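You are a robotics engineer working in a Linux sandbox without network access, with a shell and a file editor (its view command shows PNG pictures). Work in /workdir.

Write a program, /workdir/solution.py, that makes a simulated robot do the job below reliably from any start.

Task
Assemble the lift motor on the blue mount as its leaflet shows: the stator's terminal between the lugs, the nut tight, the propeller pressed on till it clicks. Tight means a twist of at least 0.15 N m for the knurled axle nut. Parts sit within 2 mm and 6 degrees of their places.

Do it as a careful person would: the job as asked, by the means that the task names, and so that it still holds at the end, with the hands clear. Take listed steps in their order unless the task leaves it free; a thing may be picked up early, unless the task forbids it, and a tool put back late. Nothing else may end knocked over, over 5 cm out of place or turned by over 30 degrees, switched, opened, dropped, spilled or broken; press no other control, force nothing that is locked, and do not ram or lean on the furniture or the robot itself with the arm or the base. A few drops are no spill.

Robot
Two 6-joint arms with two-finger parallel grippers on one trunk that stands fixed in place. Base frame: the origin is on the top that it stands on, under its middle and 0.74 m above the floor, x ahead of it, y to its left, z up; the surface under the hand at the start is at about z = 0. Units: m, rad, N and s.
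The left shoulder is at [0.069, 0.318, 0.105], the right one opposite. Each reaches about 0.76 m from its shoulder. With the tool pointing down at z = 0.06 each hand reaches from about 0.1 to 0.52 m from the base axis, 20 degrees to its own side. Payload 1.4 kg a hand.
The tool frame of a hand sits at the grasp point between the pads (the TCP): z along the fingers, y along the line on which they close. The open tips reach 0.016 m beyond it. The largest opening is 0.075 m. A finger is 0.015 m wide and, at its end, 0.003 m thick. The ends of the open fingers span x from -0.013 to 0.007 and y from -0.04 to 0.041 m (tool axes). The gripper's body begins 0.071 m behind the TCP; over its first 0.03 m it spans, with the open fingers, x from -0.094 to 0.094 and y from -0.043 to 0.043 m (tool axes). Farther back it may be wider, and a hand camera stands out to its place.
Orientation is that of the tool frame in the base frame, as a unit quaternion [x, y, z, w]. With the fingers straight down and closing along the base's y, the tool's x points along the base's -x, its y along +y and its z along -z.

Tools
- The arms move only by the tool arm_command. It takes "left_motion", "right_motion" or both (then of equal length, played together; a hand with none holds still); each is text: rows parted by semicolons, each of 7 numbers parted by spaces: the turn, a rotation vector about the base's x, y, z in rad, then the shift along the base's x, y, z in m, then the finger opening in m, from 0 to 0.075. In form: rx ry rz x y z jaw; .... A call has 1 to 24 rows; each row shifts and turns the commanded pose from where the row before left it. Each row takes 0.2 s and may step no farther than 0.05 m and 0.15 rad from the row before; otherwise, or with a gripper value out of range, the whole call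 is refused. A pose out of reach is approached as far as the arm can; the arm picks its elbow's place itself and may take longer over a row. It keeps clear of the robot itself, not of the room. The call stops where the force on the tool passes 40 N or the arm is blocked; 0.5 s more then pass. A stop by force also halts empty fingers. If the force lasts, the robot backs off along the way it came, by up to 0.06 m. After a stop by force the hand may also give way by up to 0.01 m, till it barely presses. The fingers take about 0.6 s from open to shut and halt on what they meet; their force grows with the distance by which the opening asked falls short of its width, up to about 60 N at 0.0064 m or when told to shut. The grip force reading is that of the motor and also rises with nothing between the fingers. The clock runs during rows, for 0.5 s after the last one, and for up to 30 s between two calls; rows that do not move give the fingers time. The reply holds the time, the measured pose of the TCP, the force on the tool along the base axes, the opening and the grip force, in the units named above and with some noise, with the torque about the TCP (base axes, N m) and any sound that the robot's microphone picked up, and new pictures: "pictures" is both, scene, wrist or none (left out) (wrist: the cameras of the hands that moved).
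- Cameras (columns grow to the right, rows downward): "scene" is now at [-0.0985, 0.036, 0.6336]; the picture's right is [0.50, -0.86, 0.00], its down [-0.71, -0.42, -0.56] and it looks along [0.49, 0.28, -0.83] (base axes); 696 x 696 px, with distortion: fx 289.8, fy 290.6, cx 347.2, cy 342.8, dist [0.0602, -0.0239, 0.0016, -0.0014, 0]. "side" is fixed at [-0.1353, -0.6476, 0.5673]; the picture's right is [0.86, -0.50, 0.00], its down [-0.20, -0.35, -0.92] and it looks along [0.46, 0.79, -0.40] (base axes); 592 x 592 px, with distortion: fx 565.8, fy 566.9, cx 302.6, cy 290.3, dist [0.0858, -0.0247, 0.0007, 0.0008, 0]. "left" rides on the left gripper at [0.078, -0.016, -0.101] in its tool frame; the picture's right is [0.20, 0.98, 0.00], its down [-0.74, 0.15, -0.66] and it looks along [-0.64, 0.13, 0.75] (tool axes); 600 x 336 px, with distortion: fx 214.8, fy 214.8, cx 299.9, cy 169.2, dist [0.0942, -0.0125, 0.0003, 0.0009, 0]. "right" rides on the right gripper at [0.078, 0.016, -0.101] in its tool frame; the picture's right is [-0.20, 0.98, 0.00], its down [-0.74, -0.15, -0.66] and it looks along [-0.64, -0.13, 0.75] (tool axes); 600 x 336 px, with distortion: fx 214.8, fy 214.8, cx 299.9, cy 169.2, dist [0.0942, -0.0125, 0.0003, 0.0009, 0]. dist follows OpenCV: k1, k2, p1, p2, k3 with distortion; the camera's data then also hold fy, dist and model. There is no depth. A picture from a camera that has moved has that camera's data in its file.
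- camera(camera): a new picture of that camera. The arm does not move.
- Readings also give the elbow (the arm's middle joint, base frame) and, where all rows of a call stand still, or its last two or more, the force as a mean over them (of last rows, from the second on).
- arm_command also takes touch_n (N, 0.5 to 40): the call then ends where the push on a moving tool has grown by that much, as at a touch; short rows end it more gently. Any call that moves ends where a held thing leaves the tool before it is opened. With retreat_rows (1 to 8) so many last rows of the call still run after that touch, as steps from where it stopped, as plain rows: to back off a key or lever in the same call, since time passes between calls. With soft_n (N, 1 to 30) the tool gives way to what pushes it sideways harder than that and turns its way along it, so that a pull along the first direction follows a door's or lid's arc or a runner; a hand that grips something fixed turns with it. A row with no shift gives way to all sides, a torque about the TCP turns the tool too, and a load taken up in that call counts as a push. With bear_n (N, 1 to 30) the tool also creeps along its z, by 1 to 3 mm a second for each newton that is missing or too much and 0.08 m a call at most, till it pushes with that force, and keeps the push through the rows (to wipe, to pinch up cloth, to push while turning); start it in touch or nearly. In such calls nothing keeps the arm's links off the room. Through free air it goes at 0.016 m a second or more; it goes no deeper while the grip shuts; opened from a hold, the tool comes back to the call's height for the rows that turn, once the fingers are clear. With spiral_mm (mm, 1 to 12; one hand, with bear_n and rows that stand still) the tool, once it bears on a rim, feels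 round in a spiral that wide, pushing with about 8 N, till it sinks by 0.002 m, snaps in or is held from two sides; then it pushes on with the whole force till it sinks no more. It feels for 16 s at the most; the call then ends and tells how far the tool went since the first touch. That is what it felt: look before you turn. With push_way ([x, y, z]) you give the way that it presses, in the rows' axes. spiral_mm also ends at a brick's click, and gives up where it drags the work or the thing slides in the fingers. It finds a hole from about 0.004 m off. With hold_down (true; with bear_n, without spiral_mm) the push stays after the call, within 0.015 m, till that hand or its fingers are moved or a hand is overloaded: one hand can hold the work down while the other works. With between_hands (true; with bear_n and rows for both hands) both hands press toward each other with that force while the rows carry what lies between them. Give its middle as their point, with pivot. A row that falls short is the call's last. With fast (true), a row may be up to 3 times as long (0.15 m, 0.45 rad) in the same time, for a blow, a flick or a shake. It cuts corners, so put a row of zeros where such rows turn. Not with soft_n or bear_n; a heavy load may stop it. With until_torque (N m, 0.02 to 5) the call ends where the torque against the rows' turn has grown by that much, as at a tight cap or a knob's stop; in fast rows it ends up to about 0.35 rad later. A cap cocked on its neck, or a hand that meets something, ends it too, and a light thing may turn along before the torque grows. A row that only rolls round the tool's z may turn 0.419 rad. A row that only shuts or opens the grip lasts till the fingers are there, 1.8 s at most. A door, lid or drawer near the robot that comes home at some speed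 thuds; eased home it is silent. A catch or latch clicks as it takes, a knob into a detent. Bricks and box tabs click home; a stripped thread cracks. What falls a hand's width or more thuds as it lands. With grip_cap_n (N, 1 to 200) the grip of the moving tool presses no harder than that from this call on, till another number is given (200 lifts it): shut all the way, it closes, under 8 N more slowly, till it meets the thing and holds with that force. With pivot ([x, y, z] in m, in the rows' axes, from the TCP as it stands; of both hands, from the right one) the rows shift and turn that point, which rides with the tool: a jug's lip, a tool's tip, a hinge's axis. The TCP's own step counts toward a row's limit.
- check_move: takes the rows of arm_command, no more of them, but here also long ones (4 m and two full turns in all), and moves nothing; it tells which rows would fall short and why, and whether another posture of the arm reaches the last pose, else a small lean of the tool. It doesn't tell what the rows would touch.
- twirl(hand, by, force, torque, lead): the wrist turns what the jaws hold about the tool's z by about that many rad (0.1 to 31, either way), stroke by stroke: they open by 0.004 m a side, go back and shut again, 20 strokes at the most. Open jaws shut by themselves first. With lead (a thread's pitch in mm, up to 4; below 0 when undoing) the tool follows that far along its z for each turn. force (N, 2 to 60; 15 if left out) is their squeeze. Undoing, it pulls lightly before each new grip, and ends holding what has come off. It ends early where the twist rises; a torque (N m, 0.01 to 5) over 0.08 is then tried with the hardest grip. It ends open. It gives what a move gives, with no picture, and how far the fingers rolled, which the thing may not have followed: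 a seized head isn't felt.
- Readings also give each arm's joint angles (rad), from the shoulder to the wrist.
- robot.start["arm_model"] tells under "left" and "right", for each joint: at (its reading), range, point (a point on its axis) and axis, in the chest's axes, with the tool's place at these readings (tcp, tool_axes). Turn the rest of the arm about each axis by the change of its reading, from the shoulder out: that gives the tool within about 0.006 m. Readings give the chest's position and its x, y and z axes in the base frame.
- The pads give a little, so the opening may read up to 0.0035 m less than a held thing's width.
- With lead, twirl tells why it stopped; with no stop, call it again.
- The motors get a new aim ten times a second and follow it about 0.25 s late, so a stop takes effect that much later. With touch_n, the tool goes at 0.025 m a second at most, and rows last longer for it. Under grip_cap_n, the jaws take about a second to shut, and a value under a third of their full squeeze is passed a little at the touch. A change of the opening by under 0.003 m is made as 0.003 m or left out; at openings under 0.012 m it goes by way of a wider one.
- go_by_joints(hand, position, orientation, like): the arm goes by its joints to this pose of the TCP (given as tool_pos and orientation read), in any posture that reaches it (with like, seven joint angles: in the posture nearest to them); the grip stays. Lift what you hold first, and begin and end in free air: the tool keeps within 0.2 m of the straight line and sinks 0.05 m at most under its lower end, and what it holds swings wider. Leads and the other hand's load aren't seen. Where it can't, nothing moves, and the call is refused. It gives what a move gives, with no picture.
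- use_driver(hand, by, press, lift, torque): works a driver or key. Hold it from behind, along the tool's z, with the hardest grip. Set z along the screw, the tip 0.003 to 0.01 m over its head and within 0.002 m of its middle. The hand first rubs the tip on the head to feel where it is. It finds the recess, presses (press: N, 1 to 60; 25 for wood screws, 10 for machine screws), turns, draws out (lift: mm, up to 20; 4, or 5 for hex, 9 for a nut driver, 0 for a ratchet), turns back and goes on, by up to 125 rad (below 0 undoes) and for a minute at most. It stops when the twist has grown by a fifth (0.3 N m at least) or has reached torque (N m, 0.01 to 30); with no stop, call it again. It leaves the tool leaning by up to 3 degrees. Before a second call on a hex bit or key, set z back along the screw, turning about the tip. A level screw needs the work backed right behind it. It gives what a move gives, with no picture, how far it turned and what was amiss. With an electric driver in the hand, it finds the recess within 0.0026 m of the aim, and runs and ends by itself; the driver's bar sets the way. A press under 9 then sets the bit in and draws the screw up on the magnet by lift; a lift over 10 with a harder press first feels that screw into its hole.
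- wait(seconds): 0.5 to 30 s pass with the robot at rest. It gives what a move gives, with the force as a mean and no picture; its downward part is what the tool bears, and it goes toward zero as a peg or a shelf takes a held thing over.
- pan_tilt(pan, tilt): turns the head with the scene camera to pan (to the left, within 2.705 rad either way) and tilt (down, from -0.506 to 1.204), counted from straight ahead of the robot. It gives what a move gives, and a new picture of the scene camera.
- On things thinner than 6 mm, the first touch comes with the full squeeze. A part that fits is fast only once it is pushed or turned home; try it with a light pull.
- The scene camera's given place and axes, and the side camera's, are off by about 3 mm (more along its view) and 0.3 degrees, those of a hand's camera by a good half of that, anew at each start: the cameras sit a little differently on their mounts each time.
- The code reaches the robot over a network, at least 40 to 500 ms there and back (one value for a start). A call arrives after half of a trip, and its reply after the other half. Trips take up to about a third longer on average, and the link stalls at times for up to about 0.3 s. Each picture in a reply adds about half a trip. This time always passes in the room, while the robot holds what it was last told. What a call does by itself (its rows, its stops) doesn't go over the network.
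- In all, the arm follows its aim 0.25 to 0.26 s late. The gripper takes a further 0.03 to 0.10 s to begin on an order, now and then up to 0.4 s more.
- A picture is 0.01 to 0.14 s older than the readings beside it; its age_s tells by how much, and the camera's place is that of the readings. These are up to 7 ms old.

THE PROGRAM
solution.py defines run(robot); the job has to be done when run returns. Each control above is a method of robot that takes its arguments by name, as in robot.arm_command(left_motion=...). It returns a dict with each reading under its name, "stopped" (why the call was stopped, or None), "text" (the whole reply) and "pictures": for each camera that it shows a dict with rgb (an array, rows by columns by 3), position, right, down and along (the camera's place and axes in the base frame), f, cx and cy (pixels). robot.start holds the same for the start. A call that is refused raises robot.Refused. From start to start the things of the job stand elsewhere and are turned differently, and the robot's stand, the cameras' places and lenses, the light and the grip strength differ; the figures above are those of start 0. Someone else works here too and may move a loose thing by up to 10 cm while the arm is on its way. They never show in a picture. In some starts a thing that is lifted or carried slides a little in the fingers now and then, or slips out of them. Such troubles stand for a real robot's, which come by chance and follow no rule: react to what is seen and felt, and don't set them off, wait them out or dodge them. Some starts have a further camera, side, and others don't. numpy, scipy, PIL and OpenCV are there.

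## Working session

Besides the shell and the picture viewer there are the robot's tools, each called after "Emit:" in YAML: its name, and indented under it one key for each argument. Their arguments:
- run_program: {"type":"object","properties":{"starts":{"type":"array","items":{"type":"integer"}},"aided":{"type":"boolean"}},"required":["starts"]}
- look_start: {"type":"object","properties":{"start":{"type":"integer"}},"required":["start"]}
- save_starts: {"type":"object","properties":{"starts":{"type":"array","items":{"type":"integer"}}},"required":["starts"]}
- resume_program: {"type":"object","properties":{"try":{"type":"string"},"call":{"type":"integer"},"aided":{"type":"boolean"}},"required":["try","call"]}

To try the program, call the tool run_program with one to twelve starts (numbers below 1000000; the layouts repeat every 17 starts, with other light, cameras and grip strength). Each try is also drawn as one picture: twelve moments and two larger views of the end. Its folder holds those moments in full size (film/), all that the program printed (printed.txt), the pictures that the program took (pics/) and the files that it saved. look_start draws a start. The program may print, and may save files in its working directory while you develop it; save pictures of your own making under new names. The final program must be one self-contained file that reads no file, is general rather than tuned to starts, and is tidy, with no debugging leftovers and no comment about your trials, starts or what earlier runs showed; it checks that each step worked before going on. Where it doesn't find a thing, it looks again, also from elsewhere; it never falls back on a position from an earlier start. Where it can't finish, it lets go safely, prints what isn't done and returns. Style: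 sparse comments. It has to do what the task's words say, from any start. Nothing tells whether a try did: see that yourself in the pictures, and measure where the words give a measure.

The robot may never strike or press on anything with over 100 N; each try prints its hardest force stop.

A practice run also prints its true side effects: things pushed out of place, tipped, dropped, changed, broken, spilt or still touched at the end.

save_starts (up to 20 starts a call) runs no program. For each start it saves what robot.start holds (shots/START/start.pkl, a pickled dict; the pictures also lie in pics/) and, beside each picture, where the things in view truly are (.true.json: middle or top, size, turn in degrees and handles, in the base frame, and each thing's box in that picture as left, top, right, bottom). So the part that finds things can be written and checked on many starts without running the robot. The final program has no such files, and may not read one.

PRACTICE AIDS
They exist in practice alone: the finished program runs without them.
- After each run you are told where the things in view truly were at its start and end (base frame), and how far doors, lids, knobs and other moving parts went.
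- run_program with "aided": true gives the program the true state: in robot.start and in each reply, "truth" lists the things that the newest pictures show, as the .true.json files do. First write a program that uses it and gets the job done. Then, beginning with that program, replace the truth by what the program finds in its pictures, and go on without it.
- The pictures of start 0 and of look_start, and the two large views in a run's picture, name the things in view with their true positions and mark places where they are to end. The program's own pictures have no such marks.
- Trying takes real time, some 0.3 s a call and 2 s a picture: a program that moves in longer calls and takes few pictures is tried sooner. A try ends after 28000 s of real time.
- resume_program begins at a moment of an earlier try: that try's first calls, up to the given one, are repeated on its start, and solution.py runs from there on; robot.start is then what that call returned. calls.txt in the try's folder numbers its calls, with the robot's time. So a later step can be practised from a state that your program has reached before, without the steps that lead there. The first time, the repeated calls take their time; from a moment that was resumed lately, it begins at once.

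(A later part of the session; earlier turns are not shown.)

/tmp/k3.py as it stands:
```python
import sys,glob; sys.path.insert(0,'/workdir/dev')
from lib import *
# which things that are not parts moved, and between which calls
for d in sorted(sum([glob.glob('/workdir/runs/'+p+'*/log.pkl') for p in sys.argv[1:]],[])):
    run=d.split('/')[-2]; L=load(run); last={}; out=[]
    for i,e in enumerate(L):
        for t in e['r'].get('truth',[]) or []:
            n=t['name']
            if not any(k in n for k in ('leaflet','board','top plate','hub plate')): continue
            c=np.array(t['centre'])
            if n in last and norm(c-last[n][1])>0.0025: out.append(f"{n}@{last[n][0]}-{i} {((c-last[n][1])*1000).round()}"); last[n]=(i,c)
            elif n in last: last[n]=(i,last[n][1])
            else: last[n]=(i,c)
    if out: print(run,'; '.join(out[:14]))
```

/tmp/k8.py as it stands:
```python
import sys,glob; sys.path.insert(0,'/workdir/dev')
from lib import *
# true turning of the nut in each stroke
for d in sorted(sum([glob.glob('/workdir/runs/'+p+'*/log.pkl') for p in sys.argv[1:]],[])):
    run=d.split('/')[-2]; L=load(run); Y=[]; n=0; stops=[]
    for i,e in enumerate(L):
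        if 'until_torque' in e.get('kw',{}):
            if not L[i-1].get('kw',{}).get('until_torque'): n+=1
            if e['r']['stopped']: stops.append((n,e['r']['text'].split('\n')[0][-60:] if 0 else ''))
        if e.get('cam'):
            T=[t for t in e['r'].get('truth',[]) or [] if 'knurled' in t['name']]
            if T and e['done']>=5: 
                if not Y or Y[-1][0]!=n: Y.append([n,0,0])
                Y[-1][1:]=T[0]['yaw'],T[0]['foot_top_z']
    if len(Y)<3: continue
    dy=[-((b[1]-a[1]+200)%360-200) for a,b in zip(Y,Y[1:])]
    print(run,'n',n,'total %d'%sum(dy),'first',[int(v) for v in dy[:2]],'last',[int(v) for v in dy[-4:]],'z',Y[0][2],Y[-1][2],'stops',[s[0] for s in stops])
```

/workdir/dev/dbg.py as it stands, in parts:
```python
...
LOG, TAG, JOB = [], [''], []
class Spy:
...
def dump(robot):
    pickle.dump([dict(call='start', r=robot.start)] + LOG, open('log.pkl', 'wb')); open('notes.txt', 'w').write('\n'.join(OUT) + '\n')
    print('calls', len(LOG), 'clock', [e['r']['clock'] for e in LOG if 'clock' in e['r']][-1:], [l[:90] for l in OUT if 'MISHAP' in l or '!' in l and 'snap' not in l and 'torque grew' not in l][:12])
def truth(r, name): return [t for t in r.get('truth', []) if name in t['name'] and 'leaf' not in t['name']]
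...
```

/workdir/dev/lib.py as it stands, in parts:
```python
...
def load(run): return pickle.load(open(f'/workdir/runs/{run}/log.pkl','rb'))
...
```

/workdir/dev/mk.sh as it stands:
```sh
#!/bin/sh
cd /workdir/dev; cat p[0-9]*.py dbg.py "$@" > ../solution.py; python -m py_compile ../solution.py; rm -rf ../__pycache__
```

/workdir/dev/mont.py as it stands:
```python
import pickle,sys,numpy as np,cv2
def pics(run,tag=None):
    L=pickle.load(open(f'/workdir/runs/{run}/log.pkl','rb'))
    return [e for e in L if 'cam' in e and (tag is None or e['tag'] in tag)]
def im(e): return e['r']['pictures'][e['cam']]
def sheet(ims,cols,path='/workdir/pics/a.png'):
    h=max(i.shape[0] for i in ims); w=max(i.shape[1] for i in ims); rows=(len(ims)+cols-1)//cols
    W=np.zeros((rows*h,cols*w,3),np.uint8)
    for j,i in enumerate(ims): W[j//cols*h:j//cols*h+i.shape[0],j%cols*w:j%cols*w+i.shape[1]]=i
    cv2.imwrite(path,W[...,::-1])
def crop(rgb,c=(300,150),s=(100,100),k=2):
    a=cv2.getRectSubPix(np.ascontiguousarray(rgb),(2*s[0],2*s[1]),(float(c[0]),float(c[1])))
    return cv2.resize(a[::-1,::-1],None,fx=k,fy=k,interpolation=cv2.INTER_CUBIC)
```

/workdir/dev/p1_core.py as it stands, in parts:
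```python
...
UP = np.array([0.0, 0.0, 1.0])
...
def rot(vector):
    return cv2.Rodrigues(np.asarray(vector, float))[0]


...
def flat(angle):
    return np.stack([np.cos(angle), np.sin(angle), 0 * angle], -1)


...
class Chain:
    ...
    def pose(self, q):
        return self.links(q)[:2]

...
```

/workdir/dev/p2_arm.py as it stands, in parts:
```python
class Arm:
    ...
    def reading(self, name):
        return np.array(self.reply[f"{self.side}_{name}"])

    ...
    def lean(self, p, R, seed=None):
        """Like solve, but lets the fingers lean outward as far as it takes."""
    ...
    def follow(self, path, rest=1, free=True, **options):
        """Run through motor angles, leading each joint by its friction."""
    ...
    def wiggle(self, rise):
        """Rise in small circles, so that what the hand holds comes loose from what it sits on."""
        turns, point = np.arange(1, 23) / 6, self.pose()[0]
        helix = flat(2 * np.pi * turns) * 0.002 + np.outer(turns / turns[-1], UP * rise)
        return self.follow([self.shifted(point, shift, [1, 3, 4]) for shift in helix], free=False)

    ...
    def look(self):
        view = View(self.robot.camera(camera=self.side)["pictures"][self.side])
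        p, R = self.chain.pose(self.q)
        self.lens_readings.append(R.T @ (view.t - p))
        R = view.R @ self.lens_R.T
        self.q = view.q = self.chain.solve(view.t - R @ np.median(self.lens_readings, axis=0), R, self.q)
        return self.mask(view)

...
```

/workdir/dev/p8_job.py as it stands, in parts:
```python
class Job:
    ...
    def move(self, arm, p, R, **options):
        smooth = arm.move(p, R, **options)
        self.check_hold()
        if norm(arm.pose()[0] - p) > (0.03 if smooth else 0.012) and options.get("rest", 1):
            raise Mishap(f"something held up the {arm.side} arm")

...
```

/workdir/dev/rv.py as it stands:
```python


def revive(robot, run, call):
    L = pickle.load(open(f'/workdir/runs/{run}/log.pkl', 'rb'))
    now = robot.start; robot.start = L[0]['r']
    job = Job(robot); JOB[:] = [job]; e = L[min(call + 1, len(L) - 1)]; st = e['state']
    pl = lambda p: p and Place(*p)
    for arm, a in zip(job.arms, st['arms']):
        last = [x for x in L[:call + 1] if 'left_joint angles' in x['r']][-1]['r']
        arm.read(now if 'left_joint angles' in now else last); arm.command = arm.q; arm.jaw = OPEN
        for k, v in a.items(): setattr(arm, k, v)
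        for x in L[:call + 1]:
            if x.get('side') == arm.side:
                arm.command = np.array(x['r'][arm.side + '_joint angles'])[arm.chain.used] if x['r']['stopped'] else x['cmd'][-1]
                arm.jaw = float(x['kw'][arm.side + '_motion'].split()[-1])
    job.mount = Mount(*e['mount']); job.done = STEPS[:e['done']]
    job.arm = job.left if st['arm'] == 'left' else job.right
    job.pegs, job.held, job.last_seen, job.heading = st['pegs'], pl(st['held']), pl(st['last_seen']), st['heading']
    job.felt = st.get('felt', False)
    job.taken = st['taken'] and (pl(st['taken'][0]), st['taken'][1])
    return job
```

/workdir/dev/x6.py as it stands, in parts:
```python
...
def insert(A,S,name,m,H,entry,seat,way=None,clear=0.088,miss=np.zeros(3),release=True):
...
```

Emit:
run_program:
  starts: [145,146,147,148,149,150,151,152,153,154,155,156]
  aided: true

```text
start 145: the program ran to its end; ended at 714 s after 394 calls; force stops 0; side effects: none; picture: runs/039_start145/film.png
truly, at the start (base frame, m): ball bearing middle [0.123, 0.118, 0.022], turned 98.0 degrees; ball bearing middle [0.183, 0.126, 0.022], turned 98.0 degrees; brass bearing spacer middle [0.13, 0.064, 0.023], turned 98.0 degrees; copper-wound stator middle [0.21, 0.052, 0.019], turned -82.0 degrees; rotor bell middle [0.14, -0.012, 0.02], turned -81.0 degrees; knurled axle nut middle [0.308, 0.052, 0.018], turned 98.0 degrees; spinner propeller middle [0.282, 0.323, 0.021], turned -74.0 degrees; lift motor leaflet middle [0.544, 0.234, 0.133], turned -90.0 degrees; top plate middle [0.412, -0.17, 0.023], turned 0.0 degrees; white motor arm middle [0.33, -0.17, 0.039], turned 90.0 degrees; arm board middle [0.297, -0.17, 0.009], turned -90.0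 degrees; red motor arm middle [0.274, -0.17, 0.039], turned 90.0 degrees; quadcopter leaflet middle [0.546, -0.47, 0.133], turned -90.0 degrees; white motor arm middle [0.218, -0.17, 0.039], turned 90.0 degrees; quadcopter hub plate middle [0.275, -0.47, 0.024], turned -90.0 degrees; red motor arm middle [0.162, -0.17, 0.039], turned 90.0 degrees
truly, at the end (base frame, m): ball bearing middle [0.267, 0.25, 0.055], turned 155.0 degrees; ball bearing middle [0.267, 0.25, 0.038], turned 142.0 degrees; brass bearing spacer middle [0.267, 0.25, 0.047], turned 157.0 degrees; copper-wound stator middle [0.259, 0.25, 0.041], turned -90.0 degrees; rotor bell middle [0.267, 0.25, 0.051], turned -20.0 degrees; knurled axle nut middle [0.267, 0.25, 0.069], turned 136.0 degrees; spinner propeller middle [0.267, 0.25, 0.079], turned -90.0 degrees; quadcopter hub plate middle [0.275, -0.47, 0.024], turned -90.0 degrees; quadcopter leaflet middle [0.546, -0.47, 0.133], turned -90.0 degrees; white motor arm middle [0.33, -0.17, 0.039], turned 90.0 degrees; arm board middle [0.297, -0.17, 0.009], turned -90.0 degrees; red motor arm middle [0.274, -0.17, 0.039], turned 90.0 degrees; white motor arm middle [0.218, -0.17, 0.039], turned 90.0 degrees; top plate middle [0.412, -0.17, 0.023], turned 0.0 degrees; red motor arm middle [0.162, -0.17, 0.039], turned 90.0 degrees; flight controller middle [0.362, -0.715, 0.016], turned -90.0 degrees
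The lift motor is assembled.
calls 393 clock [710.3] ["   ! 112 arm_command ['stopped in row 5 (left hand): the held thing left the tool; the com", '112 MISHAP it slipped out of the fingers']

start 146: the program ran to its end; ended at 663 s after 446 calls; force stops 0; side effects: none; picture: runs/039_start146/film.png
truly, at the start (base frame, m): ball bearing middle [0.314, -0.105, 0.022], turned 91.0 degrees; ball bearing middle [0.374, -0.105, 0.022], turned 91.0 degrees; brass bearing spacer middle [0.314, -0.16, 0.023], turned 91.0 degrees; copper-wound stator middle [0.392, -0.182, 0.019], turned -89.0 degrees; rotor bell middle [0.101, -0.023, 0.014], turned 128.0 degrees; knurled axle nut middle [0.483, -0.158, 0.018], turned 80.0 degrees; spinner propeller middle [0.367, 0.176, 0.02], turned -15.0 degrees; red motor arm middle [0.374, -0.37, 0.039], turned 90.0 degrees; white motor arm middle [0.43, -0.37, 0.039], turned 90.0 degrees; white motor arm middle [0.318, -0.37, 0.039], turned 90.0 degrees; arm board middle [0.397, -0.37, 0.009], turned -90.0 degrees; top plate middle [0.512, -0.37, 0.023], turned 0.0 degrees; red motor arm middle [0.262, -0.37, 0.039], turned 90.0 degrees; motor parts board middle [0.404, -0.15, 0.012], turned -89.0 degrees; lift motor leaflet middle [0.646, 0.05, 0.133], turned -90.0 degrees; quadcopter hub plate middle [0.375, -0.67, 0.024], turned -90.0 degrees
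truly, at the end (base frame, m): ball bearing middle [0.367, 0.05, 0.055], turned 95.0 degrees; ball bearing middle [0.367, 0.05, 0.038], turned 110.0 degrees; brass bearing spacer middle [0.367, 0.05, 0.047], turned 115.0 degrees; copper-wound stator middle [0.358, 0.05, 0.041], turned -90.0 degrees; rotor bell middle [0.366, 0.05, 0.051], turned 94.0 degrees; knurled axle nut middle [0.367, 0.05, 0.069], turned 133.0 degrees; spinner propeller middle [0.366, 0.05, 0.079], turned -93.0 degrees; white motor arm middle [0.318, -0.37, 0.039], turned 90.0 degrees; red motor arm middle [0.262, -0.37, 0.039], turned 90.0 degrees; red motor arm middle [0.374, -0.37, 0.039], turned 90.0 degrees; arm board middle [0.397, -0.37, 0.009], turned -90.0 degrees; white motor arm middle [0.43, -0.37, 0.039], turned 90.0 degrees; top plate middle [0.512, -0.37, 0.023], turned 0.0 degrees; motor parts board middle [0.404, -0.15, 0.012], turned -89.0 degrees; quadcopter hub plate middle [0.375, -0.67, 0.024], turned -90.0 degrees; red signal plug middle [-0.088, 0.311, 0.007], turned 0.0 degrees
The lift motor is assembled.
calls 445 clock [658.5] []

start 147: the program ran to its end; ended at 618 s after 374 calls; force stops 0; side effects: none; picture: runs/039_start147/film.png
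truly, at the start (base frame, m): ball bearing middle [0.199, 0.206, 0.022], turned 95.0 degrees; ball bearing middle [0.259, 0.211, 0.022], turned 95.0 degrees; brass bearing spacer middle [0.204, 0.151, 0.023], turned 95.0 degrees; copper-wound stator middle [0.282, 0.136, 0.019], turned -85.0 degrees; rotor bell middle [0.185, 0.086, 0.021], turned -152.0 degrees; knurled axle nut middle [0.38, 0.154, 0.018], turned -167.0 degrees; spinner propeller middle [0.26, 0.468, 0.02], turned 131.0 degrees; lift motor leaflet middle [0.542, 0.33, 0.133], turned -92.0 degrees; quadcopter leaflet middle [0.546, -0.37, 0.133], turned -90.0 degrees; quadcopter hub plate middle [0.275, -0.37, 0.024], turned -90.0 degrees; motor parts board middle [0.293, 0.169, 0.012], turned -85.0 degrees; top plate middle [0.412, -0.07, 0.023], turned 0.0 degrees; white motor arm middle [0.33, -0.07, 0.039], turned 90.0 degrees; arm board middle [0.297, -0.07, 0.009], turned -90.0 degrees; red motor arm middle [0.274, -0.07, 0.039], turned 90.0 degrees; white motor arm middle [0.218, -0.07, 0.039], turned 90.0 degrees
truly, at the end (base frame, m): ball bearing middle [0.267, 0.35, 0.055], turned 96.0 degrees; ball bearing middle [0.267, 0.35, 0.038], turned 131.0 degrees; brass bearing spacer middle [0.267, 0.35, 0.047], turned 155.0 degrees; copper-wound stator middle [0.259, 0.35, 0.041], turned -90.0 degrees; rotor bell middle [0.266, 0.35, 0.051], turned -54.0 degrees; knurled axle nut middle [0.267, 0.35, 0.069], turned -68.0 degrees; spinner propeller middle [0.266, 0.35, 0.079], turned 89.0 degrees; quadcopter hub plate middle [0.275, -0.37, 0.024], turned -90.0 degrees; quadcopter leaflet middle [0.546, -0.37, 0.133], turned -90.0 degrees; flight controller middle [0.362, -0.615,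 0.016], turned -90.0 degrees; clip-in battery middle [0.422, -0.612, 0.021], turned -90.0 degrees; orange push-on propeller middle [0.307, -0.675, 0.022], turned 0.0 degrees; green push-on propeller middle [0.257, -0.675, 0.022], turned 0.0 degrees; gold thumb nut middle [0.362, -0.677, 0.019], turned 90.0 degrees; propeller board middle [0.297, -0.675, 0.014], turned -90.0 degrees; nose camera middle [0.427, -0.671, 0.023], turned -90.0 degrees
The lift motor is assembled.
calls 373 clock [615.2] []

start 148: the program ran to its end; ended at 636 s after 413 calls; force stops 0; side effects: none; picture: runs/039_start148/film.png
truly, at the start (base frame, m): ball bearing middle [0.202, -0.022, 0.022], turned 66.0 degrees; ball bearing middle [0.257, -0.046, 0.022], turned 66.0 degrees; brass bearing spacer middle [0.18, -0.072, 0.023], turned 66.0 degrees; copper-wound stator middle [0.27, -0.152, 0.019], turned -171.0 degrees; rotor bell middle [0.386, -0.065, 0.021], turned 3.0 degrees; knurled axle nut middle [0.352, -0.159, 0.018], turned -110.0 degrees; spinner propeller middle [0.372, 0.173, 0.02], turned 160.0 degrees; red motor arm middle [0.374, -0.37, 0.039], turned 90.0 degrees; white motor arm middle [0.43, -0.37, 0.039], turned 90.0 degrees; white motor arm middle [0.318, -0.37, 0.039], turned 90.0 degrees; arm board middle [0.397, -0.37, 0.009], turned -90.0 degrees; top plate middle [0.512, -0.37, 0.023], turned 0.0 degrees; red motor arm middle [0.262, -0.37, 0.039], turned 90.0 degrees; motor parts board middle [0.266, -0.099, 0.012], turned -114.0 degrees; lift motor leaflet middle [0.63, -0.032, 0.133], turned -87.0 degrees; quadcopter hub plate middle [0.375, -0.67, 0.024], turned -90.0 degrees
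truly, at the end (base frame, m): ball bearing middle [0.367, 0.05, 0.055], turned 50.0 degrees; ball bearing middle [0.367, 0.05, 0.038], turned 65.0 degrees; brass bearing spacer middle [0.367, 0.05, 0.047], turned 55.0 degrees; copper-wound stator middle [0.359, 0.05, 0.041], turned -90.0 degrees; rotor bell middle [0.366, 0.05, 0.051], turned 16.0 degrees; knurled axle nut middle [0.367, 0.05, 0.069], turned -125.0 degrees; spinner propeller middle [0.366, 0.05, 0.079], turned 86.0 degrees; white motor arm middle [0.318, -0.37, 0.039], turned 90.0 degrees; red motor arm middle [0.262, -0.37, 0.039], turned 90.0 degrees; red motor arm middle [0.374, -0.37, 0.039], turned 90.0 degrees; arm board middle [0.397, -0.37, 0.009], turned -90.0 degrees; white motor arm middle [0.43, -0.37, 0.039], turned 90.0 degrees; top plate middle [0.512, -0.37, 0.023], turned 0.0 degrees; quadcopter hub plate middle [0.375, -0.67, 0.024], turned -90.0 degrees; motor parts board middle [0.266, -0.099, 0.012], turned -114.0 degrees; red signal plug middle [-0.088, 0.311, 0.007], turned 0.0 degrees
The lift motor is assembled.
calls 411 clock [629.8] ["199 MISHAP it isn't where it was"]

start 149: the program ran to its end; ended at 662 s after 433 calls; force stops 0; side effects: none; picture: runs/039_start149/film.png
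truly, at the start (base frame, m): ball bearing middle [0.273, -0.097, 0.022], turned 72.0 degrees; ball bearing middle [0.33, -0.115, 0.022], turned 72.0 degrees; brass bearing spacer middle [0.256, -0.15, 0.023], turned 72.0 degrees; copper-wound stator middle [0.354, -0.213, 0.019], turned 151.0 degrees; rotor bell middle [0.101, -0.148, 0.014], turned 122.0 degrees; knurled axle nut middle [0.412, -0.236, 0.018], turned 72.0 degrees; spinner propeller middle [0.263, 0.176, 0.02], turned 82.0 degrees; white motor arm middle [0.38, -0.42, 0.039], turned 90.0 degrees; red motor arm middle [0.324, -0.42, 0.039], turned 90.0 degrees; top plate middle [0.462, -0.42, 0.023], turned 0.0 degrees; motor parts board middle [0.345, -0.167, 0.012], turned -108.0 degrees; arm board middle [0.347, -0.42, 0.009], turned -90.0 degrees; white motor arm middle [0.268, -0.42, 0.039], turned 90.0 degrees; red motor arm middle [0.212, -0.42, 0.039], turned 90.0 degrees; lift motor leaflet middle [0.596, 0.0, 0.133], turned -90.0 degrees; quadcopter hub plate middle [0.325, -0.72, 0.024], turned -90.0 degrees
truly, at the end (base frame, m): ball bearing middle [0.317, 0.0, 0.055], turned 82.0 degrees; ball bearing middle [0.317, 0.0, 0.038], turned 90.0 degrees; brass bearing spacer middle [0.317, 0.0, 0.047], turned 80.0 degrees; copper-wound stator middle [0.308, 0.0, 0.041], turned -90.0 degrees; rotor bell middle [0.317, 0.001, 0.051], turned 52.0 degrees; knurled axle nut middle [0.317, 0.0, 0.069], turned 42.0 degrees; spinner propeller middle [0.317, 0.001, 0.079], turned 87.0 degrees; red motor arm middle [0.324, -0.42, 0.039], turned 90.0 degrees; white motor arm middle [0.268, -0.42, 0.039], turned 90.0 degrees; white motor arm middle [0.38, -0.42, 0.039], turned 90.0 degrees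; arm board middle [0.347, -0.42, 0.009], turned -90.0 degrees; red motor arm middle [0.212, -0.42, 0.039], turned 90.0 degrees; top plate middle [0.462, -0.42, 0.023], turned 0.0 degrees; motor parts board middle [0.345, -0.167, 0.012], turned -108.0 degrees; quadcopter hub plate middle [0.325, -0.72, 0.024], turned -90.0 degrees; quadcopter leaflet middle [0.596, -0.72, 0.133], turned -90.0 degrees
The lift motor is assembled.
calls 432 clock [656.9] []

start 150: the program ran to its end; ended at 642 s after 405 calls; force stops 0; side effects: none; picture: runs/039_start150/film.png
truly, at the start (base frame, m): ball bearing middle [0.182, -0.076, 0.022], turned 92.0 degrees; ball bearing middle [0.242, -0.074, 0.022], turned 92.0 degrees; brass bearing spacer middle [0.184, -0.131, 0.023], turned 92.0 degrees; copper-wound stator middle [0.262, -0.15, 0.019], turned -88.0 degrees; rotor bell middle [0.509, -0.137, 0.014], turned -65.0 degrees; knurled axle nut middle [0.348, -0.116, 0.018], turned 61.0 degrees; spinner propeller middle [0.322, 0.2, 0.02], turned 120.0 degrees; red motor arm middle [0.374, -0.37, 0.039], turned 90.0 degrees; white motor arm middle [0.43, -0.37, 0.039], turned 90.0 degrees; white motor arm middle [0.318, -0.37, 0.039], turned 90.0 degrees; arm board middle [0.397, -0.37, 0.009], turned -90.0 degrees; top plate middle [0.512, -0.37, 0.023], turned 0.0 degrees; red motor arm middle [0.262, -0.37, 0.039], turned 90.0 degrees; motor parts board middle [0.273, -0.118, 0.012], turned -88.0 degrees; lift motor leaflet middle [0.647, 0.163, 0.133], turned -91.0 degrees; quadcopter hub plate middle [0.375, -0.67, 0.024], turned -90.0 degrees
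truly, at the end (base frame, m): ball bearing middle [0.367, 0.05, 0.055], turned 77.0 degrees; ball bearing middle [0.367, 0.05, 0.038], turned 90.0 degrees; brass bearing spacer middle [0.367, 0.05, 0.047], turned 83.0 degrees; copper-wound stator middle [0.359, 0.05, 0.041], turned -90.0 degrees; rotor bell middle [0.366, 0.05, 0.051], turned -13.0 degrees; knurled axle nut middle [0.367, 0.05, 0.069], turned 72.0 degrees; spinner propeller middle [0.366, 0.05, 0.079], turned 87.0 degrees; white motor arm middle [0.318, -0.37, 0.039], turned 90.0 degrees; red motor arm middle [0.262, -0.37, 0.039], turned 90.0 degrees; red motor arm middle [0.374, -0.37, 0.039], turned 90.0 degrees; arm board middle [0.397, -0.37, 0.009], turned -90.0 degrees; white motor arm middle [0.43, -0.37, 0.039], turned 90.0 degrees; top plate middle [0.512, -0.37, 0.023], turned 0.0 degrees; quadcopter hub plate middle [0.375, -0.67, 0.024], turned -90.0 degrees; motor parts board middle [0.274, -0.118, 0.012], turned -88.0 degrees; red signal plug middle [-0.088, 0.311, 0.007], turned 0.0 degrees
The lift motor is assembled.
calls 404 clock [636.9] []

start 151: the program ran to its end; ended at 665 s after 449 calls; force stops 0; side effects: none; picture: runs/039_start151/film.png
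truly, at the start (base frame, m): ball bearing middle [0.291, -0.095, 0.022], turned 95.0 degrees; ball bearing middle [0.351, -0.09, 0.022], turned 95.0 degrees; brass bearing spacer middle [0.296, -0.15, 0.023], turned 95.0 degrees; copper-wound stator middle [0.375, -0.165, 0.019], turned -85.0 degrees; rotor bell middle [0.115, -0.103, 0.014], turned -39.0 degrees; knurled axle nut middle [0.479, -0.149, 0.018], turned 161.0 degrees; spinner propeller middle [0.315, 0.205, 0.02], turned -110.0 degrees; red motor arm middle [0.374, -0.37, 0.039], turned 90.0 degrees; white motor arm middle [0.43, -0.37, 0.039], turned 90.0 degrees; white motor arm middle [0.318, -0.37, 0.039], turned 90.0 degrees; arm board middle [0.397, -0.37, 0.009], turned -90.0 degrees; top plate middle [0.512, -0.37, 0.023], turned 0.0 degrees; red motor arm middle [0.262, -0.37, 0.039], turned 90.0 degrees; motor parts board middle [0.385, -0.132, 0.012], turned -85.0 degrees; lift motor leaflet middle [0.637, 0.019, 0.133], turned -89.0 degrees; quadcopter hub plate middle [0.375, -0.67, 0.024], turned -90.0 degrees
truly, at the end (base frame, m): ball bearing middle [0.367, 0.05, 0.055], turned 101.0 degrees; ball bearing middle [0.367, 0.05, 0.038], turned 112.0 degrees; copper-wound stator middle [0.358, 0.05, 0.041], turned -90.0 degrees; rotor bell middle [0.367, 0.051, 0.051], turned -100.0 degrees; knurled axle nut middle [0.367, 0.05, 0.069], turned -152.0 degrees; spinner propeller middle [0.367, 0.051, 0.079], turned -94.0 degrees; white motor arm middle [0.318, -0.37, 0.039], turned 90.0 degrees; red motor arm middle [0.374, -0.37, 0.039], turned 90.0 degrees; red motor arm middle [0.262, -0.37, 0.039], turned 90.0 degrees; arm board middle [0.397, -0.37, 0.009], turned -90.0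 degrees; white motor arm middle [0.43, -0.37, 0.039], turned 90.0 degrees; top plate middle [0.512, -0.37, 0.023], turned 0.0 degrees; quadcopter hub plate middle [0.375, -0.67, 0.024], turned -90.0 degrees; motor parts board middle [0.386, -0.133, 0.012], turned -85.0 degrees; red signal plug middle [-0.088, 0.311, 0.007], turned 0.0 degrees; quadcopter leaflet middle [0.646, -0.67, 0.133], turned -90.0 degrees
The lift motor is assembled.
calls 447 clock [659.5] ["410 MISHAP it isn't where it was"]

start 152: the program ran to its end; ended at 661 s after 390 calls; force stops 0; side effects: none; picture: runs/039_start152/film.png
truly, at the start (base frame, m): ball bearing middle [0.165, 0.244, 0.022], turned 85.0 degrees; ball bearing middle [0.225, 0.239, 0.022], turned 85.0 degrees; brass bearing spacer middle [0.161, 0.189, 0.023], turned 85.0 degrees; copper-wound stator middle [0.236, 0.161, 0.019], turned -95.0 degrees; rotor bell middle [0.338, 0.398, 0.018], turned -59.0 degrees; knurled axle nut middle [0.332, 0.14, 0.018], turned 85.0 degrees; spinner propeller middle [0.22, 0.511, 0.02], turned -98.0 degrees; quadcopter leaflet middle [0.546, -0.32, 0.133], turned -90.0 degrees; lift motor leaflet middle [0.539, 0.375, 0.133], turned -90.0 degrees; quadcopter hub plate middle [0.275, -0.32, 0.024], turned -90.0 degrees; motor parts board middle [0.251, 0.192, 0.012], turned -95.0 degrees; clip-in battery middle [0.422, -0.562, 0.021], turned -90.0 degrees; flight controller middle [0.362, -0.565, 0.016], turned -90.0 degrees; top plate middle [0.412, -0.02, 0.023], turned 0.0 degrees; white motor arm middle [0.33, -0.02, 0.039], turned 90.0 degrees; arm board middle [0.297, -0.02, 0.009], turned -90.0 degrees
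truly, at the end (base frame, m): ball bearing middle [0.267, 0.4, 0.055], turned 65.0 degrees; ball bearing middle [0.267, 0.4, 0.038], turned 98.0 degrees; brass bearing spacer middle [0.267, 0.4, 0.047], turned -158.0 degrees; copper-wound stator middle [0.259, 0.4, 0.041], turned -90.0 degrees; rotor bell middle [0.266, 0.4, 0.051], turned -29.0 degrees; knurled axle nut middle [0.267, 0.4, 0.069], turned -174.0 degrees; spinner propeller middle [0.266, 0.4, 0.079], turned -91.0 degrees; quadcopter hub plate middle [0.275, -0.32, 0.024], turned -90.0 degrees; flight controller middle [0.362, -0.565, 0.016], turned -90.0 degrees; clip-in battery middle [0.422, -0.562, 0.021], turned -90.0 degrees; quadcopter leaflet middle [0.546, -0.32, 0.133], turned -90.0 degrees; orange push-on propeller middle [0.307, -0.625, 0.022], turned 0.0 degrees; green push-on propeller middle [0.257, -0.625, 0.022], turned 0.0 degrees; gold thumb nut middle [0.362, -0.627, 0.019], turned 90.0 degrees; propeller board middle [0.297, -0.625, 0.014], turned -90.0 degrees; nose camera middle [0.427, -0.621, 0.023], turned -90.0 degrees
The lift motor is assembled.
calls 389 clock [658.4] []

start 153: the program ran to its end; ended at 691 s after 383 calls; force stops 0; side effects: none; picture: runs/039_start153/film.png
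truly, at the start (base frame, m): ball bearing middle [0.211, 0.18, 0.022], turned 98.0 degrees; ball bearing middle [0.27, 0.188, 0.022], turned 98.0 degrees; brass bearing spacer middle [0.218, 0.126, 0.023], turned 98.0 degrees; copper-wound stator middle [0.3, 0.125, 0.019], turned 79.0 degrees; rotor bell middle [0.188, 0.401, 0.014], turned 139.0 degrees; knurled axle nut middle [0.396, 0.115, 0.018], turned 98.0 degrees; spinner propeller middle [0.303, 0.545, 0.02], turned -76.0 degrees; quadcopter hub plate middle [0.325, -0.37, 0.024], turned -90.0 degrees; quadcopter leaflet middle [0.596, -0.37, 0.133], turned -90.0 degrees; white motor arm middle [0.38, -0.07, 0.039], turned 90.0 degrees; arm board middle [0.347, -0.07, 0.009], turned -90.0 degrees; top plate middle [0.462, -0.07, 0.023], turned 0.0 degrees; red motor arm middle [0.324, -0.07, 0.039], turned 90.0 degrees; white motor arm middle [0.268, -0.07, 0.039], turned 90.0 degrees; red motor arm middle [0.212, -0.07, 0.039], turned 90.0 degrees; flight controller middle [0.412, -0.615, 0.016], turned -90.0 degrees
truly, at the end (base frame, m): ball bearing middle [0.317, 0.35, 0.055], turned 147.0 degrees; ball bearing middle [0.317, 0.35, 0.038], turned 137.0 degrees; brass bearing spacer middle [0.317, 0.35, 0.047], turned 157.0 degrees; copper-wound stator middle [0.309, 0.35, 0.041], turned -90.0 degrees; rotor bell middle [0.316, 0.35, 0.051], turned 157.0 degrees; knurled axle nut middle [0.317, 0.35, 0.069], turned -175.0 degrees; spinner propeller middle [0.316, 0.35, 0.079], turned -91.0 degrees; quadcopter hub plate middle [0.325, -0.37, 0.024], turned -90.0 degrees; quadcopter leaflet middle [0.596, -0.37, 0.133], turned -90.0 degrees; clip-in battery middle [0.472, -0.612, 0.021], turned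 -90.0 degrees; green push-on propeller middle [0.307, -0.675, 0.022], turned 0.0 degrees; orange push-on propeller middle [0.357, -0.675, 0.022], turned 0.0 degrees; green push-on propeller middle [0.257, -0.675, 0.022], turned 0.0 degrees; propeller board middle [0.347, -0.675, 0.014], turned -90.0 degrees; orange push-on propeller middle [0.207, -0.675, 0.022], turned 0.0 degrees; arm board middle [0.347, -0.07, 0.009], turned -90.0 degrees
The lift motor is assembled.
calls 382 clock [687.3] []

start 154: the program ran to its end; ended at 744 s after 422 calls; force stops 0; side effects: none; picture: runs/039_start154/film.png
truly, at the start (base frame, m): ball bearing middle [0.235, -0.082, 0.022], turned 69.0 degrees; ball bearing middle [0.292, -0.103, 0.022], turned 69.0 degrees; brass bearing spacer middle [0.216, -0.134, 0.023], turned 69.0 degrees; copper-wound stator middle [0.28, -0.181, 0.019], turned -111.0 degrees; rotor bell middle [0.434, -0.067, 0.014], turned -126.0 degrees; knurled axle nut middle [0.363, -0.202, 0.018], turned -50.0 degrees; spinner propeller middle [0.348, 0.217, 0.02], turned 49.0 degrees; red motor arm middle [0.374, -0.37, 0.039], turned 90.0 degrees; white motor arm middle [0.43, -0.37, 0.039], turned 90.0 degrees; white motor arm middle [0.318, -0.37, 0.039], turned 90.0 degrees; arm board middle [0.397, -0.37, 0.009], turned -90.0 degrees; top plate middle [0.512, -0.37, 0.023], turned 0.0 degrees; red motor arm middle [0.262, -0.37, 0.039], turned 90.0 degrees; motor parts board middle [0.304, -0.156, 0.012], turned -111.0 degrees; lift motor leaflet middle [0.612, 0.005, 0.133], turned -92.0 degrees; quadcopter hub plate middle [0.375, -0.67, 0.024], turned -90.0 degrees
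truly, at the end (base frame, m): ball bearing middle [0.367, 0.05, 0.055], turned 62.0 degrees; ball bearing middle [0.367, 0.05, 0.038], turned 78.0 degrees; brass bearing spacer middle [0.367, 0.05, 0.047], turned 69.0 degrees; copper-wound stator middle [0.359, 0.05, 0.041], turned -91.0 degrees; rotor bell middle [0.367, 0.05, 0.051], turned -87.0 degrees; knurled axle nut middle [0.367, 0.05, 0.069], turned -7.0 degrees; spinner propeller middle [0.367, 0.05, 0.079], turned 88.0 degrees; white motor arm middle [0.318, -0.37, 0.039], turned 90.0 degrees; red motor arm middle [0.374, -0.37, 0.039], turned 90.0 degrees; red motor arm middle [0.262, -0.37, 0.039], turned 90.0 degrees; arm board middle [0.397, -0.37, 0.009], turned -90.0 degrees; white motor arm middle [0.43, -0.37, 0.039], turned 90.0 degrees; top plate middle [0.512, -0.37, 0.023], turned 0.0 degrees; motor parts board middle [0.304, -0.156, 0.012], turned -111.0 degrees; quadcopter hub plate middle [0.375, -0.67, 0.024], turned -90.0 degrees; red signal plug middle [-0.088, 0.311, 0.007], turned 0.0 degrees
The lift motor is assembled.
calls 421 clock [738.2] ["201 MISHAP it isn't where it was"]

start 155: the program ran to its end; ended at 613 s after 395 calls; force stops 0; side effects: none; picture: runs/039_start155/film.png
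truly, at the start (base frame, m): ball bearing middle [0.206, 0.204, 0.022], turned 62.0 degrees; ball bearing middle [0.259, 0.176, 0.022], turned 62.0 degrees; brass bearing spacer middle [0.181, 0.156, 0.023], turned 62.0 degrees; copper-wound stator middle [0.248, 0.108, 0.019], turned 60.0 degrees; rotor bell middle [0.113, 0.04, 0.014], turned -107.0 degrees; knurled axle nut middle [0.352, 0.089, 0.018], turned -149.0 degrees; spinner propeller middle [0.318, 0.389, 0.02], turned 54.0 degrees; lift motor leaflet middle [0.579, 0.343, 0.133], turned -88.0 degrees; quadcopter hub plate middle [0.325, -0.42, 0.024], turned -90.0 degrees; white motor arm middle [0.38, -0.12, 0.039], turned 90.0 degrees; arm board middle [0.347, -0.12, 0.009], turned -90.0 degrees; top plate middle [0.462, -0.12, 0.023], turned 0.0 degrees; red motor arm middle [0.324, -0.12, 0.039], turned 90.0 degrees; quadcopter leaflet middle [0.596, -0.42, 0.133], turned -90.0 degrees; white motor arm middle [0.268, -0.12, 0.039], turned 90.0 degrees; motor parts board middle [0.265, 0.123, 0.012], turned -118.0 degrees
truly, at the end (base frame, m): ball bearing middle [0.317, 0.3, 0.055], turned 39.0 degrees; ball bearing middle [0.317, 0.3, 0.038], turned 90.0 degrees; brass bearing spacer middle [0.317, 0.3, 0.047], turned 113.0 degrees; copper-wound stator middle [0.309, 0.3, 0.041], turned -90.0 degrees; rotor bell middle [0.317, 0.3, 0.051], turned -30.0 degrees; knurled axle nut middle [0.317, 0.3, 0.069], turned -137.0 degrees; spinner propeller middle [0.317, 0.3, 0.079], turned 90.0 degrees; quadcopter hub plate middle [0.325, -0.42, 0.024], turned -90.0 degrees; quadcopter leaflet middle [0.596, -0.42, 0.133], turned -90.0 degrees; arm board middle [0.347, -0.12, 0.009], turned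 -90.0 degrees; red motor arm middle [0.324, -0.12, 0.039], turned 90.0 degrees; white motor arm middle [0.268, -0.12, 0.039], turned 90.0 degrees; white motor arm middle [0.38, -0.12, 0.039], turned 90.0 degrees; red motor arm middle [0.212, -0.12, 0.039], turned 90.0 degrees; top plate middle [0.462, -0.12, 0.023], turned 0.0 degrees; green push-on propeller middle [0.307, -0.725, 0.022], turned 0.0 degrees
The lift motor is assembled.
calls 394 clock [609.9] ["193 MISHAP it isn't where it was"]

start 156: the program ran to its end; ended at 642 s after 437 calls; force stops 0; side effects: none; picture: runs/039_start156/film.png
truly, at the start (base frame, m): ball bearing middle [0.307, -0.085, 0.022], turned 93.0 degrees; ball bearing middle [0.367, -0.083, 0.022], turned 93.0 degrees; brass bearing spacer middle [0.31, -0.14, 0.023], turned 93.0 degrees; copper-wound stator middle [0.388, -0.159, 0.019], turned -87.0 degrees; rotor bell middle [0.194, -0.111, 0.014], turned -178.0 degrees; knurled axle nut middle [0.486, -0.167, 0.018], turned 93.0 degrees; spinner propeller middle [0.241, 0.139, 0.02], turned -66.0 degrees; red motor arm middle [0.374, -0.37, 0.039], turned 90.0 degrees; white motor arm middle [0.43, -0.37, 0.039], turned 90.0 degrees; white motor arm middle [0.318, -0.37, 0.039], turned 90.0 degrees; arm board middle [0.397, -0.37, 0.009], turned -90.0 degrees; top plate middle [0.512, -0.37, 0.023], turned 0.0 degrees; red motor arm middle [0.262, -0.37, 0.039], turned 90.0 degrees; motor parts board middle [0.399, -0.126, 0.012], turned -87.0 degrees; lift motor leaflet middle [0.64, 0.013, 0.133], turned -91.0 degrees; quadcopter hub plate middle [0.375, -0.67, 0.024], turned -90.0 degrees
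truly, at the end (base frame, m): ball bearing middle [0.367, 0.05, 0.038], turned 96.0 degrees; ball bearing middle [0.367, 0.05, 0.055], turned 106.0 degrees; brass bearing spacer middle [0.367, 0.05, 0.047], turned 110.0 degrees; copper-wound stator middle [0.359, 0.05, 0.041], turned -90.0 degrees; rotor bell middle [0.367, 0.05, 0.051], turned 179.0 degrees; knurled axle nut middle [0.367, 0.05, 0.069], turned 135.0 degrees; spinner propeller middle [0.367, 0.05, 0.079], turned -93.0 degrees; white motor arm middle [0.318, -0.37, 0.039], turned 90.0 degrees; red motor arm middle [0.262, -0.37, 0.039], turned 90.0 degrees; red motor arm middle [0.374, -0.37, 0.039], turned 90.0 degrees; arm board middle [0.397, -0.37, 0.009], turned -90.0 degrees; white motor arm middle [0.43, -0.37, 0.039], turned 90.0 degrees; top plate middle [0.512, -0.37, 0.023], turned 0.0 degrees; motor parts board middle [0.399, -0.126, 0.012], turned -88.0 degrees; quadcopter hub plate middle [0.375, -0.67, 0.024], turned -90.0 degrees; red signal plug middle [-0.088, 0.311, 0.007], turned 0.0 degrees
The lift motor is assembled.
calls 435 clock [636.0] []
```

```bash
cd /workdir; python /tmp/k8.py 039; python /tmp/k3.py 039; grep -h " twist" runs/039_start*/notes.txt | awk '{printf "%s ", $3} END{print ""}'; for s in 148 151 154 155; do grep -B2 "MISHAP" runs/039_start$s/notes.txt | cut -c1-150; done; cat > /tmp/k12.py <<'E'
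import sys,glob; sys.path.insert(0,'/workdir/dev')
from lib import *
# last true place of each part
for d in sorted(sum([glob.glob('/workdir/runs/'+p+'*/log.pkl') for p in sys.argv[1:]],[])):
    run=d.split('/')[-2]; L=load(run); last={}
    for i,e in enumerate(L):
        for t in e['r'].get('truth',[]) or []:
            if 'spacer' in t['name']: last=(i,t['centre'],t['tilt'])
    print(run,len(L),last)
E
python /tmp/k12.py 039_start151
```

```text
039_start145 n 19 total 2155 first [126, 125] last [124, 122, 26, 10] z [0.067, 0.086] [0.06, 0.079] stops [18, 19]
039_start146 n 18 total 2160 first [122, 132] last [133, 134, 134, 16] z [0.067, 0.086] [0.06, 0.079] stops [18]
039_start147 n 18 total 2157 first [127, 126] last [126, 126, 117, 41] z [0.067, 0.086] [0.06, 0.079] stops [18]
039_start148 n 17 total 2160 first [133, 128] last [134, 134, 130, 98] z [0.067, 0.086] [0.06, 0.079] stops [17]
039_start149 n 19 total 2157 first [126, 127] last [126, 125, 124, 31] z [0.067, 0.086] [0.06, 0.079] stops [15, 19]
039_start150 n 17 total 2162 first [123, 119] last [134, 135, 136, 30] z [0.067, 0.086] [0.06, 0.079] stops [17]
039_start151 n 18 total 2161 first [123, 120] last [135, 129, 6, 75] z [0.067, 0.086] [0.06, 0.079] stops [17, 18]
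039_start152 n 18 total 2158 first [124, 119] last [126, 117, 134, 24] z [0.067, 0.086] [0.06, 0.079] stops [18]
039_start153 n 18 total 2159 first [125, 125] last [125, 124, 120, 56] z [0.067, 0.086] [0.06, 0.079] stops [18]
039_start154 n 17 total 2159 first [115, 136] last [116, 120, 124, 65] z [0.067, 0.086] [0.06, 0.079] stops [14, 17]
039_start155 n 18 total 2161 first [129, 132] last [119, 136, 132, 10] z [0.067, 0.086] [0.06, 0.079] stops [18]
039_start156 n 19 total 2160 first [126, 130] last [128, 126, 5, 24] z [0.067, 0.086] [0.06, 0.079] stops [18, 19]
039_start155 motor parts board@53-54 [ 1. -1.  4.]; motor parts board@54-55 [ 1. -1. 10.]; motor parts board@55-56 [ 1. -3. 23.]; motor parts board@56-57 [ -9.   5. -37.]
0.200 0.290 0.300 0.280 0.630 0.680 0.630 0.270 0.310 0.330 0.520 0.520 0.490 0.020 0.310 0.340 0.280 0.360 0.310 0.450 0.060 0.620 0.650 0.630 0.310 0.290 0.310 0.310 0.310 0.330 0.060 0.680 0.690 0.680 0.660 0.560 0.570 0.140 0.520 0.510 0.490 
196 plan right 1.000 0.250 0.000 0.000
199 measure -0.542 [349.4 -153.1 25.4] [0.0 -0.0] None T(285 -103 z8-27 t0 y-122.0)
199 MISHAP it isn't where it was
407 plan left 0.688 0.150 -0.508 0.181
410 measure 0.000 [312.3 208.1 37.6] [-0.0 -0.3] [-936.6 350.4 0.1] T(351 285 z0-40 t0 y-112.0)
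410 MISHAP it isn't where it was
198 plan right 1.000 0.250 0.000 0.000
201 measure -0.282 [377.6 -209.1 22.9] [-0.1 0.1] None T(278 -158 z8-27 t0 y-49.0)
201 MISHAP it isn't where it was
190 plan left 0.120 0.030 0.000 0.000
193 measure -0.435 [365.7 97.3 28.9] [-0.1 -0.0] None T(289 120 z8-27 t0 y-148.0)
193 MISHAP it isn't where it was
039_start151 448 (254, [0.367, 0.05, 0.047], 0)
```

```bash
cd /workdir && awk '$1>=44 && $1<=62' runs/039_start155/notes.txt | cut -c1-170; python - <<'E'
import sys; sys.path.insert(0,'dev')
from lib import *
L=load('039_start155')
for i in range(48,60):
    e=L[i]; r=e['r']
    print(i,e['tag'][:30],r.get('left_tool_pos'),r.get('left_ft_force'),[(t['name'][:8],t['centre'],t['tilt']) for t in r.get('truth',[]) if any(k in t['name'] for k in('spacer','parts board'))])
sheet([L[i]['r']['pictures']['left']['rgb'][::-1,::-1] for i in range(48,60) if L[i].get('cam')=='left'],2)
E
```

```text
44 inspect 0.803 0.885 [184.0 155.6 24.5] None T(181 156 z18-28 t0 y62.0)
44 plan left 0.120 0.030 0.000 0.000
47 measure 1.000 [187.2 155.3 22.3] [-0.0 0.2] None T(181 156 z18-28 t0 y62.0)
47  miss [5.0 -0.6 -0.6]
49 measure 0.923 [187.7 155.0 22.5] [0.1 0.4] None T(181 156 z18-28 t0 y62.0)
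49  miss [0.7 -0.5 -0.2]
51 measure 0.808 [186.6 155.7 24.7] [0.1 0.4] None T(181 156 z18-28 t0 y62.0)
51  miss [-1.3 0.6 1.8]
52 grip 0.012
53  held 0.583 [2.3 0.5 6.2] [-29.3 3.6] 0.833 [2.2 0.6 6.1] 
58  held 0.833 [2.2 0.5 6.2] [-29.2 3.5] 0.833 [2.2 0.5 6.4] 
58  foot 149 [-0.6 -0.3 85.9] [7.7 -4.7] T(314 300 z89-99 t1 y113.0)
60  held 0.917 [2.4 0.5 6.2] [-29.3 3.5] 0.917 [2.2 0.5 6.5] 
60  foot 143 [-1.1 0.7 77.2] [1.2 -2.1] T(314 301 z80-91 t1 y113.0)
62  held 0.750 [2.5 0.5 6.2] [-29.3 3.5] 0.833 [2.4 0.5 6.3] 
62  foot 144 [0.1 0.3 76.8] [-3.2 2.1] T(315 300 z80-90 t0 y113.0)
48 spacer:nudge<settle<straddle<t [0.184, 0.1569, 0.0501] [-0.6, -0.2, 1.1] [('brass be', [0.181, 0.156, 0.023], 0), ('motor pa', [0.265, 0.123, 0.012], 0)]
49 spacer:measure<settle<straddle None None [('brass be', [0.181, 0.156, 0.023], 0), ('motor pa', [0.265, 0.123, 0.012], 0)]
50 spacer:straddle<take [0.1847, 0.1567, 0.0298] [-0.6, -0.5, 1.3] [('brass be', [0.181, 0.156, 0.023], 0), ('motor pa', [0.265, 0.123, 0.012], 0)]
51 spacer:measure<settle<straddle None None [('brass be', [0.181, 0.156, 0.023], 0), ('motor pa', [0.265, 0.123, 0.012], 0)]
52 spacer:grip<take<<module><_run [0.1842, 0.1562, 0.0298] [0.0, -1.5, 5.3] [('brass be', [0.181, 0.157, 0.023], 1), ('motor pa', [0.265, 0.123, 0.012], 0)]
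53 spacer:take<<module><_run_code None None [('brass be', [0.181, 0.157, 0.023], 1), ('motor pa', [0.265, 0.123, 0.012], 0)]
54 spacer:wiggle<lift<<module><_r [0.1841, 0.154, 0.04] [0.6, -1.0, -2.0] [('brass be', [0.182, 0.155, 0.033], 2), ('motor pa', [0.266, 0.122, 0.016], 2)]
55 spacer:lift<<module> [0.1864, 0.1533, 0.0569] [0.0, 0.0, -3.7] [('brass be', [0.183, 0.153, 0.05], 2), ('motor pa', [0.267, 0.121, 0.026], 7)]
56 spacer:rise<travel<place [0.1917, 0.1479, 0.0988] [1.3, 0.0, -4.8] [('brass be', [0.188, 0.147, 0.091], 3), ('motor pa', [0.268, 0.118, 0.049], 18)]
57 spacer:travel<place [0.3187, 0.3004, 0.1001] [-3.2, -0.4, -2.6] [('brass be', [0.314, 0.3, 0.094], 1), ('motor pa', [0.259, 0.123, 0.012], 0)]
58 spacer:sight<gauge<place<<modu None None [('brass be', [0.314, 0.3, 0.094], 1), ('motor pa', [0.259, 0.123, 0.012], 0)]
59 spacer:carry<place [0.3185, 0.3009, 0.0913] [0.3, -0.4, -0.2] [('brass be', [0.314, 0.301, 0.086], 1), ('motor pa', [0.259, 0.123, 0.012], 0)]
```

View /workdir/pics/a.png

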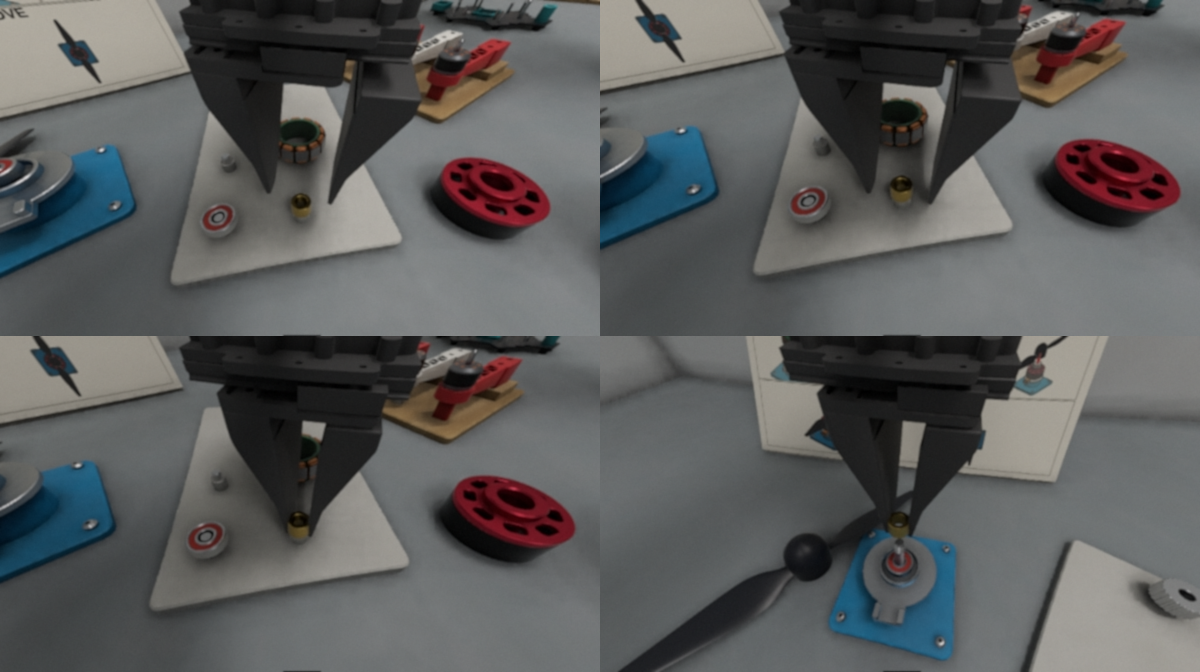

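```bash
cd /workdir && cat > /tmp/k13.py <<'E'
import sys,glob; sys.path.insert(0,'/workdir/dev')
from lib import *
for d in sorted(sum([glob.glob('/workdir/runs/'+p+'*/log.pkl') for p in sys.argv[1:]],[])):
    run=d.split('/')[-2]; L=load(run); out=[]
    for i,e in enumerate(L):
        for t in e['r'].get('truth',[]) or []:
            if 'parts board' in t['name'] and t['centre'][2]>0.0125: out.append((i,e['tag'][:14],t['centre'][2],t['tilt']))
    if out: print(run,out)
E
python /tmp/k13.py 021 027 031 033 034 038 039; ls runs | grep -E "^02[23]"; ls dev/e*.py
```

```text
021_start19 [(49, 'spacer:lift<<m', 0.021, 4)]
033_start113 [(55, 'spacer:wiggle<', 0.015, 1)]
039_start155 [(54, 'spacer:wiggle<', 0.016, 2), (55, 'spacer:lift<<m', 0.026, 7), (56, 'spacer:rise<tr', 0.049, 18)]
022_start19
023_start19
dev/e1.py
dev/e10.py
dev/e11.py
dev/e12.py
dev/e13.py
dev/e14.py
dev/e15.py
dev/e16.py
dev/e17.py
dev/e18.py
dev/e2.py
dev/e3.py
dev/e4.py
dev/e5.py
dev/e6.py
dev/e7.py
dev/e8.py
dev/e9.py
dev/ed.py
```

```bash
cd /workdir/dev && cat > e19.py <<'E'
def run(robot):
    robot = Spy(robot); job = revive(robot, RUN, CALL); arm = job.arm
    arm.jaw = 0
    def show(tag):
        arm.look(); r = LOG[-1]['r']
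        print(tag, [(t['centre'][2], t['tilt']) for t in truth(r, 'spacer') + truth(r, 'parts board')], arm.reading('ft_force'))
    show('start')
    p, R = arm.pose()
    if TILT:
        R = rot(flat(TILT) * 0.04) @ R; arm.move(p, R, free=False); show('tilted')
    if MODE == 'wiggle':
        arm.wiggle(0.012); show('wiggled')
    else:
        path, q = [], arm.q
        for s in np.arange(1, 21) / 20:
            q = arm.lean(p + UP * 0.012 * s, rot(UP * 0.3 * np.sin(4 * np.pi * s)) @ R, q); path.append(q)
        arm.follow(path, free=False); show('twisted')
    p, R = arm.pose(); arm.move(p + UP * 0.02, R, step=0.007); show('lifted')
    dump(robot)
E
cat > /tmp/go.sh <<'E'
#!/bin/sh
# go.sh exp "settings"
cd /workdir/dev; printf "\n$2\n" > /tmp/set.py; ./mk.sh rv.py $1 /tmp/set.py
E
chmod +x /tmp/go.sh; /tmp/go.sh e19.py "RUN,CALL,MODE,TILT='039_start155',52,'wiggle',0"; sed -n 50,56p ../runs/039_start155/calls.txt | cut -c1-100
```

```text
50 73.5 s arm_command
51 73.6 s camera
52 75.0 s arm_command
53 75.1 s camera
54 80.4 s arm_command
55 81.7 s arm_command
56 83.1 s arm_command
```

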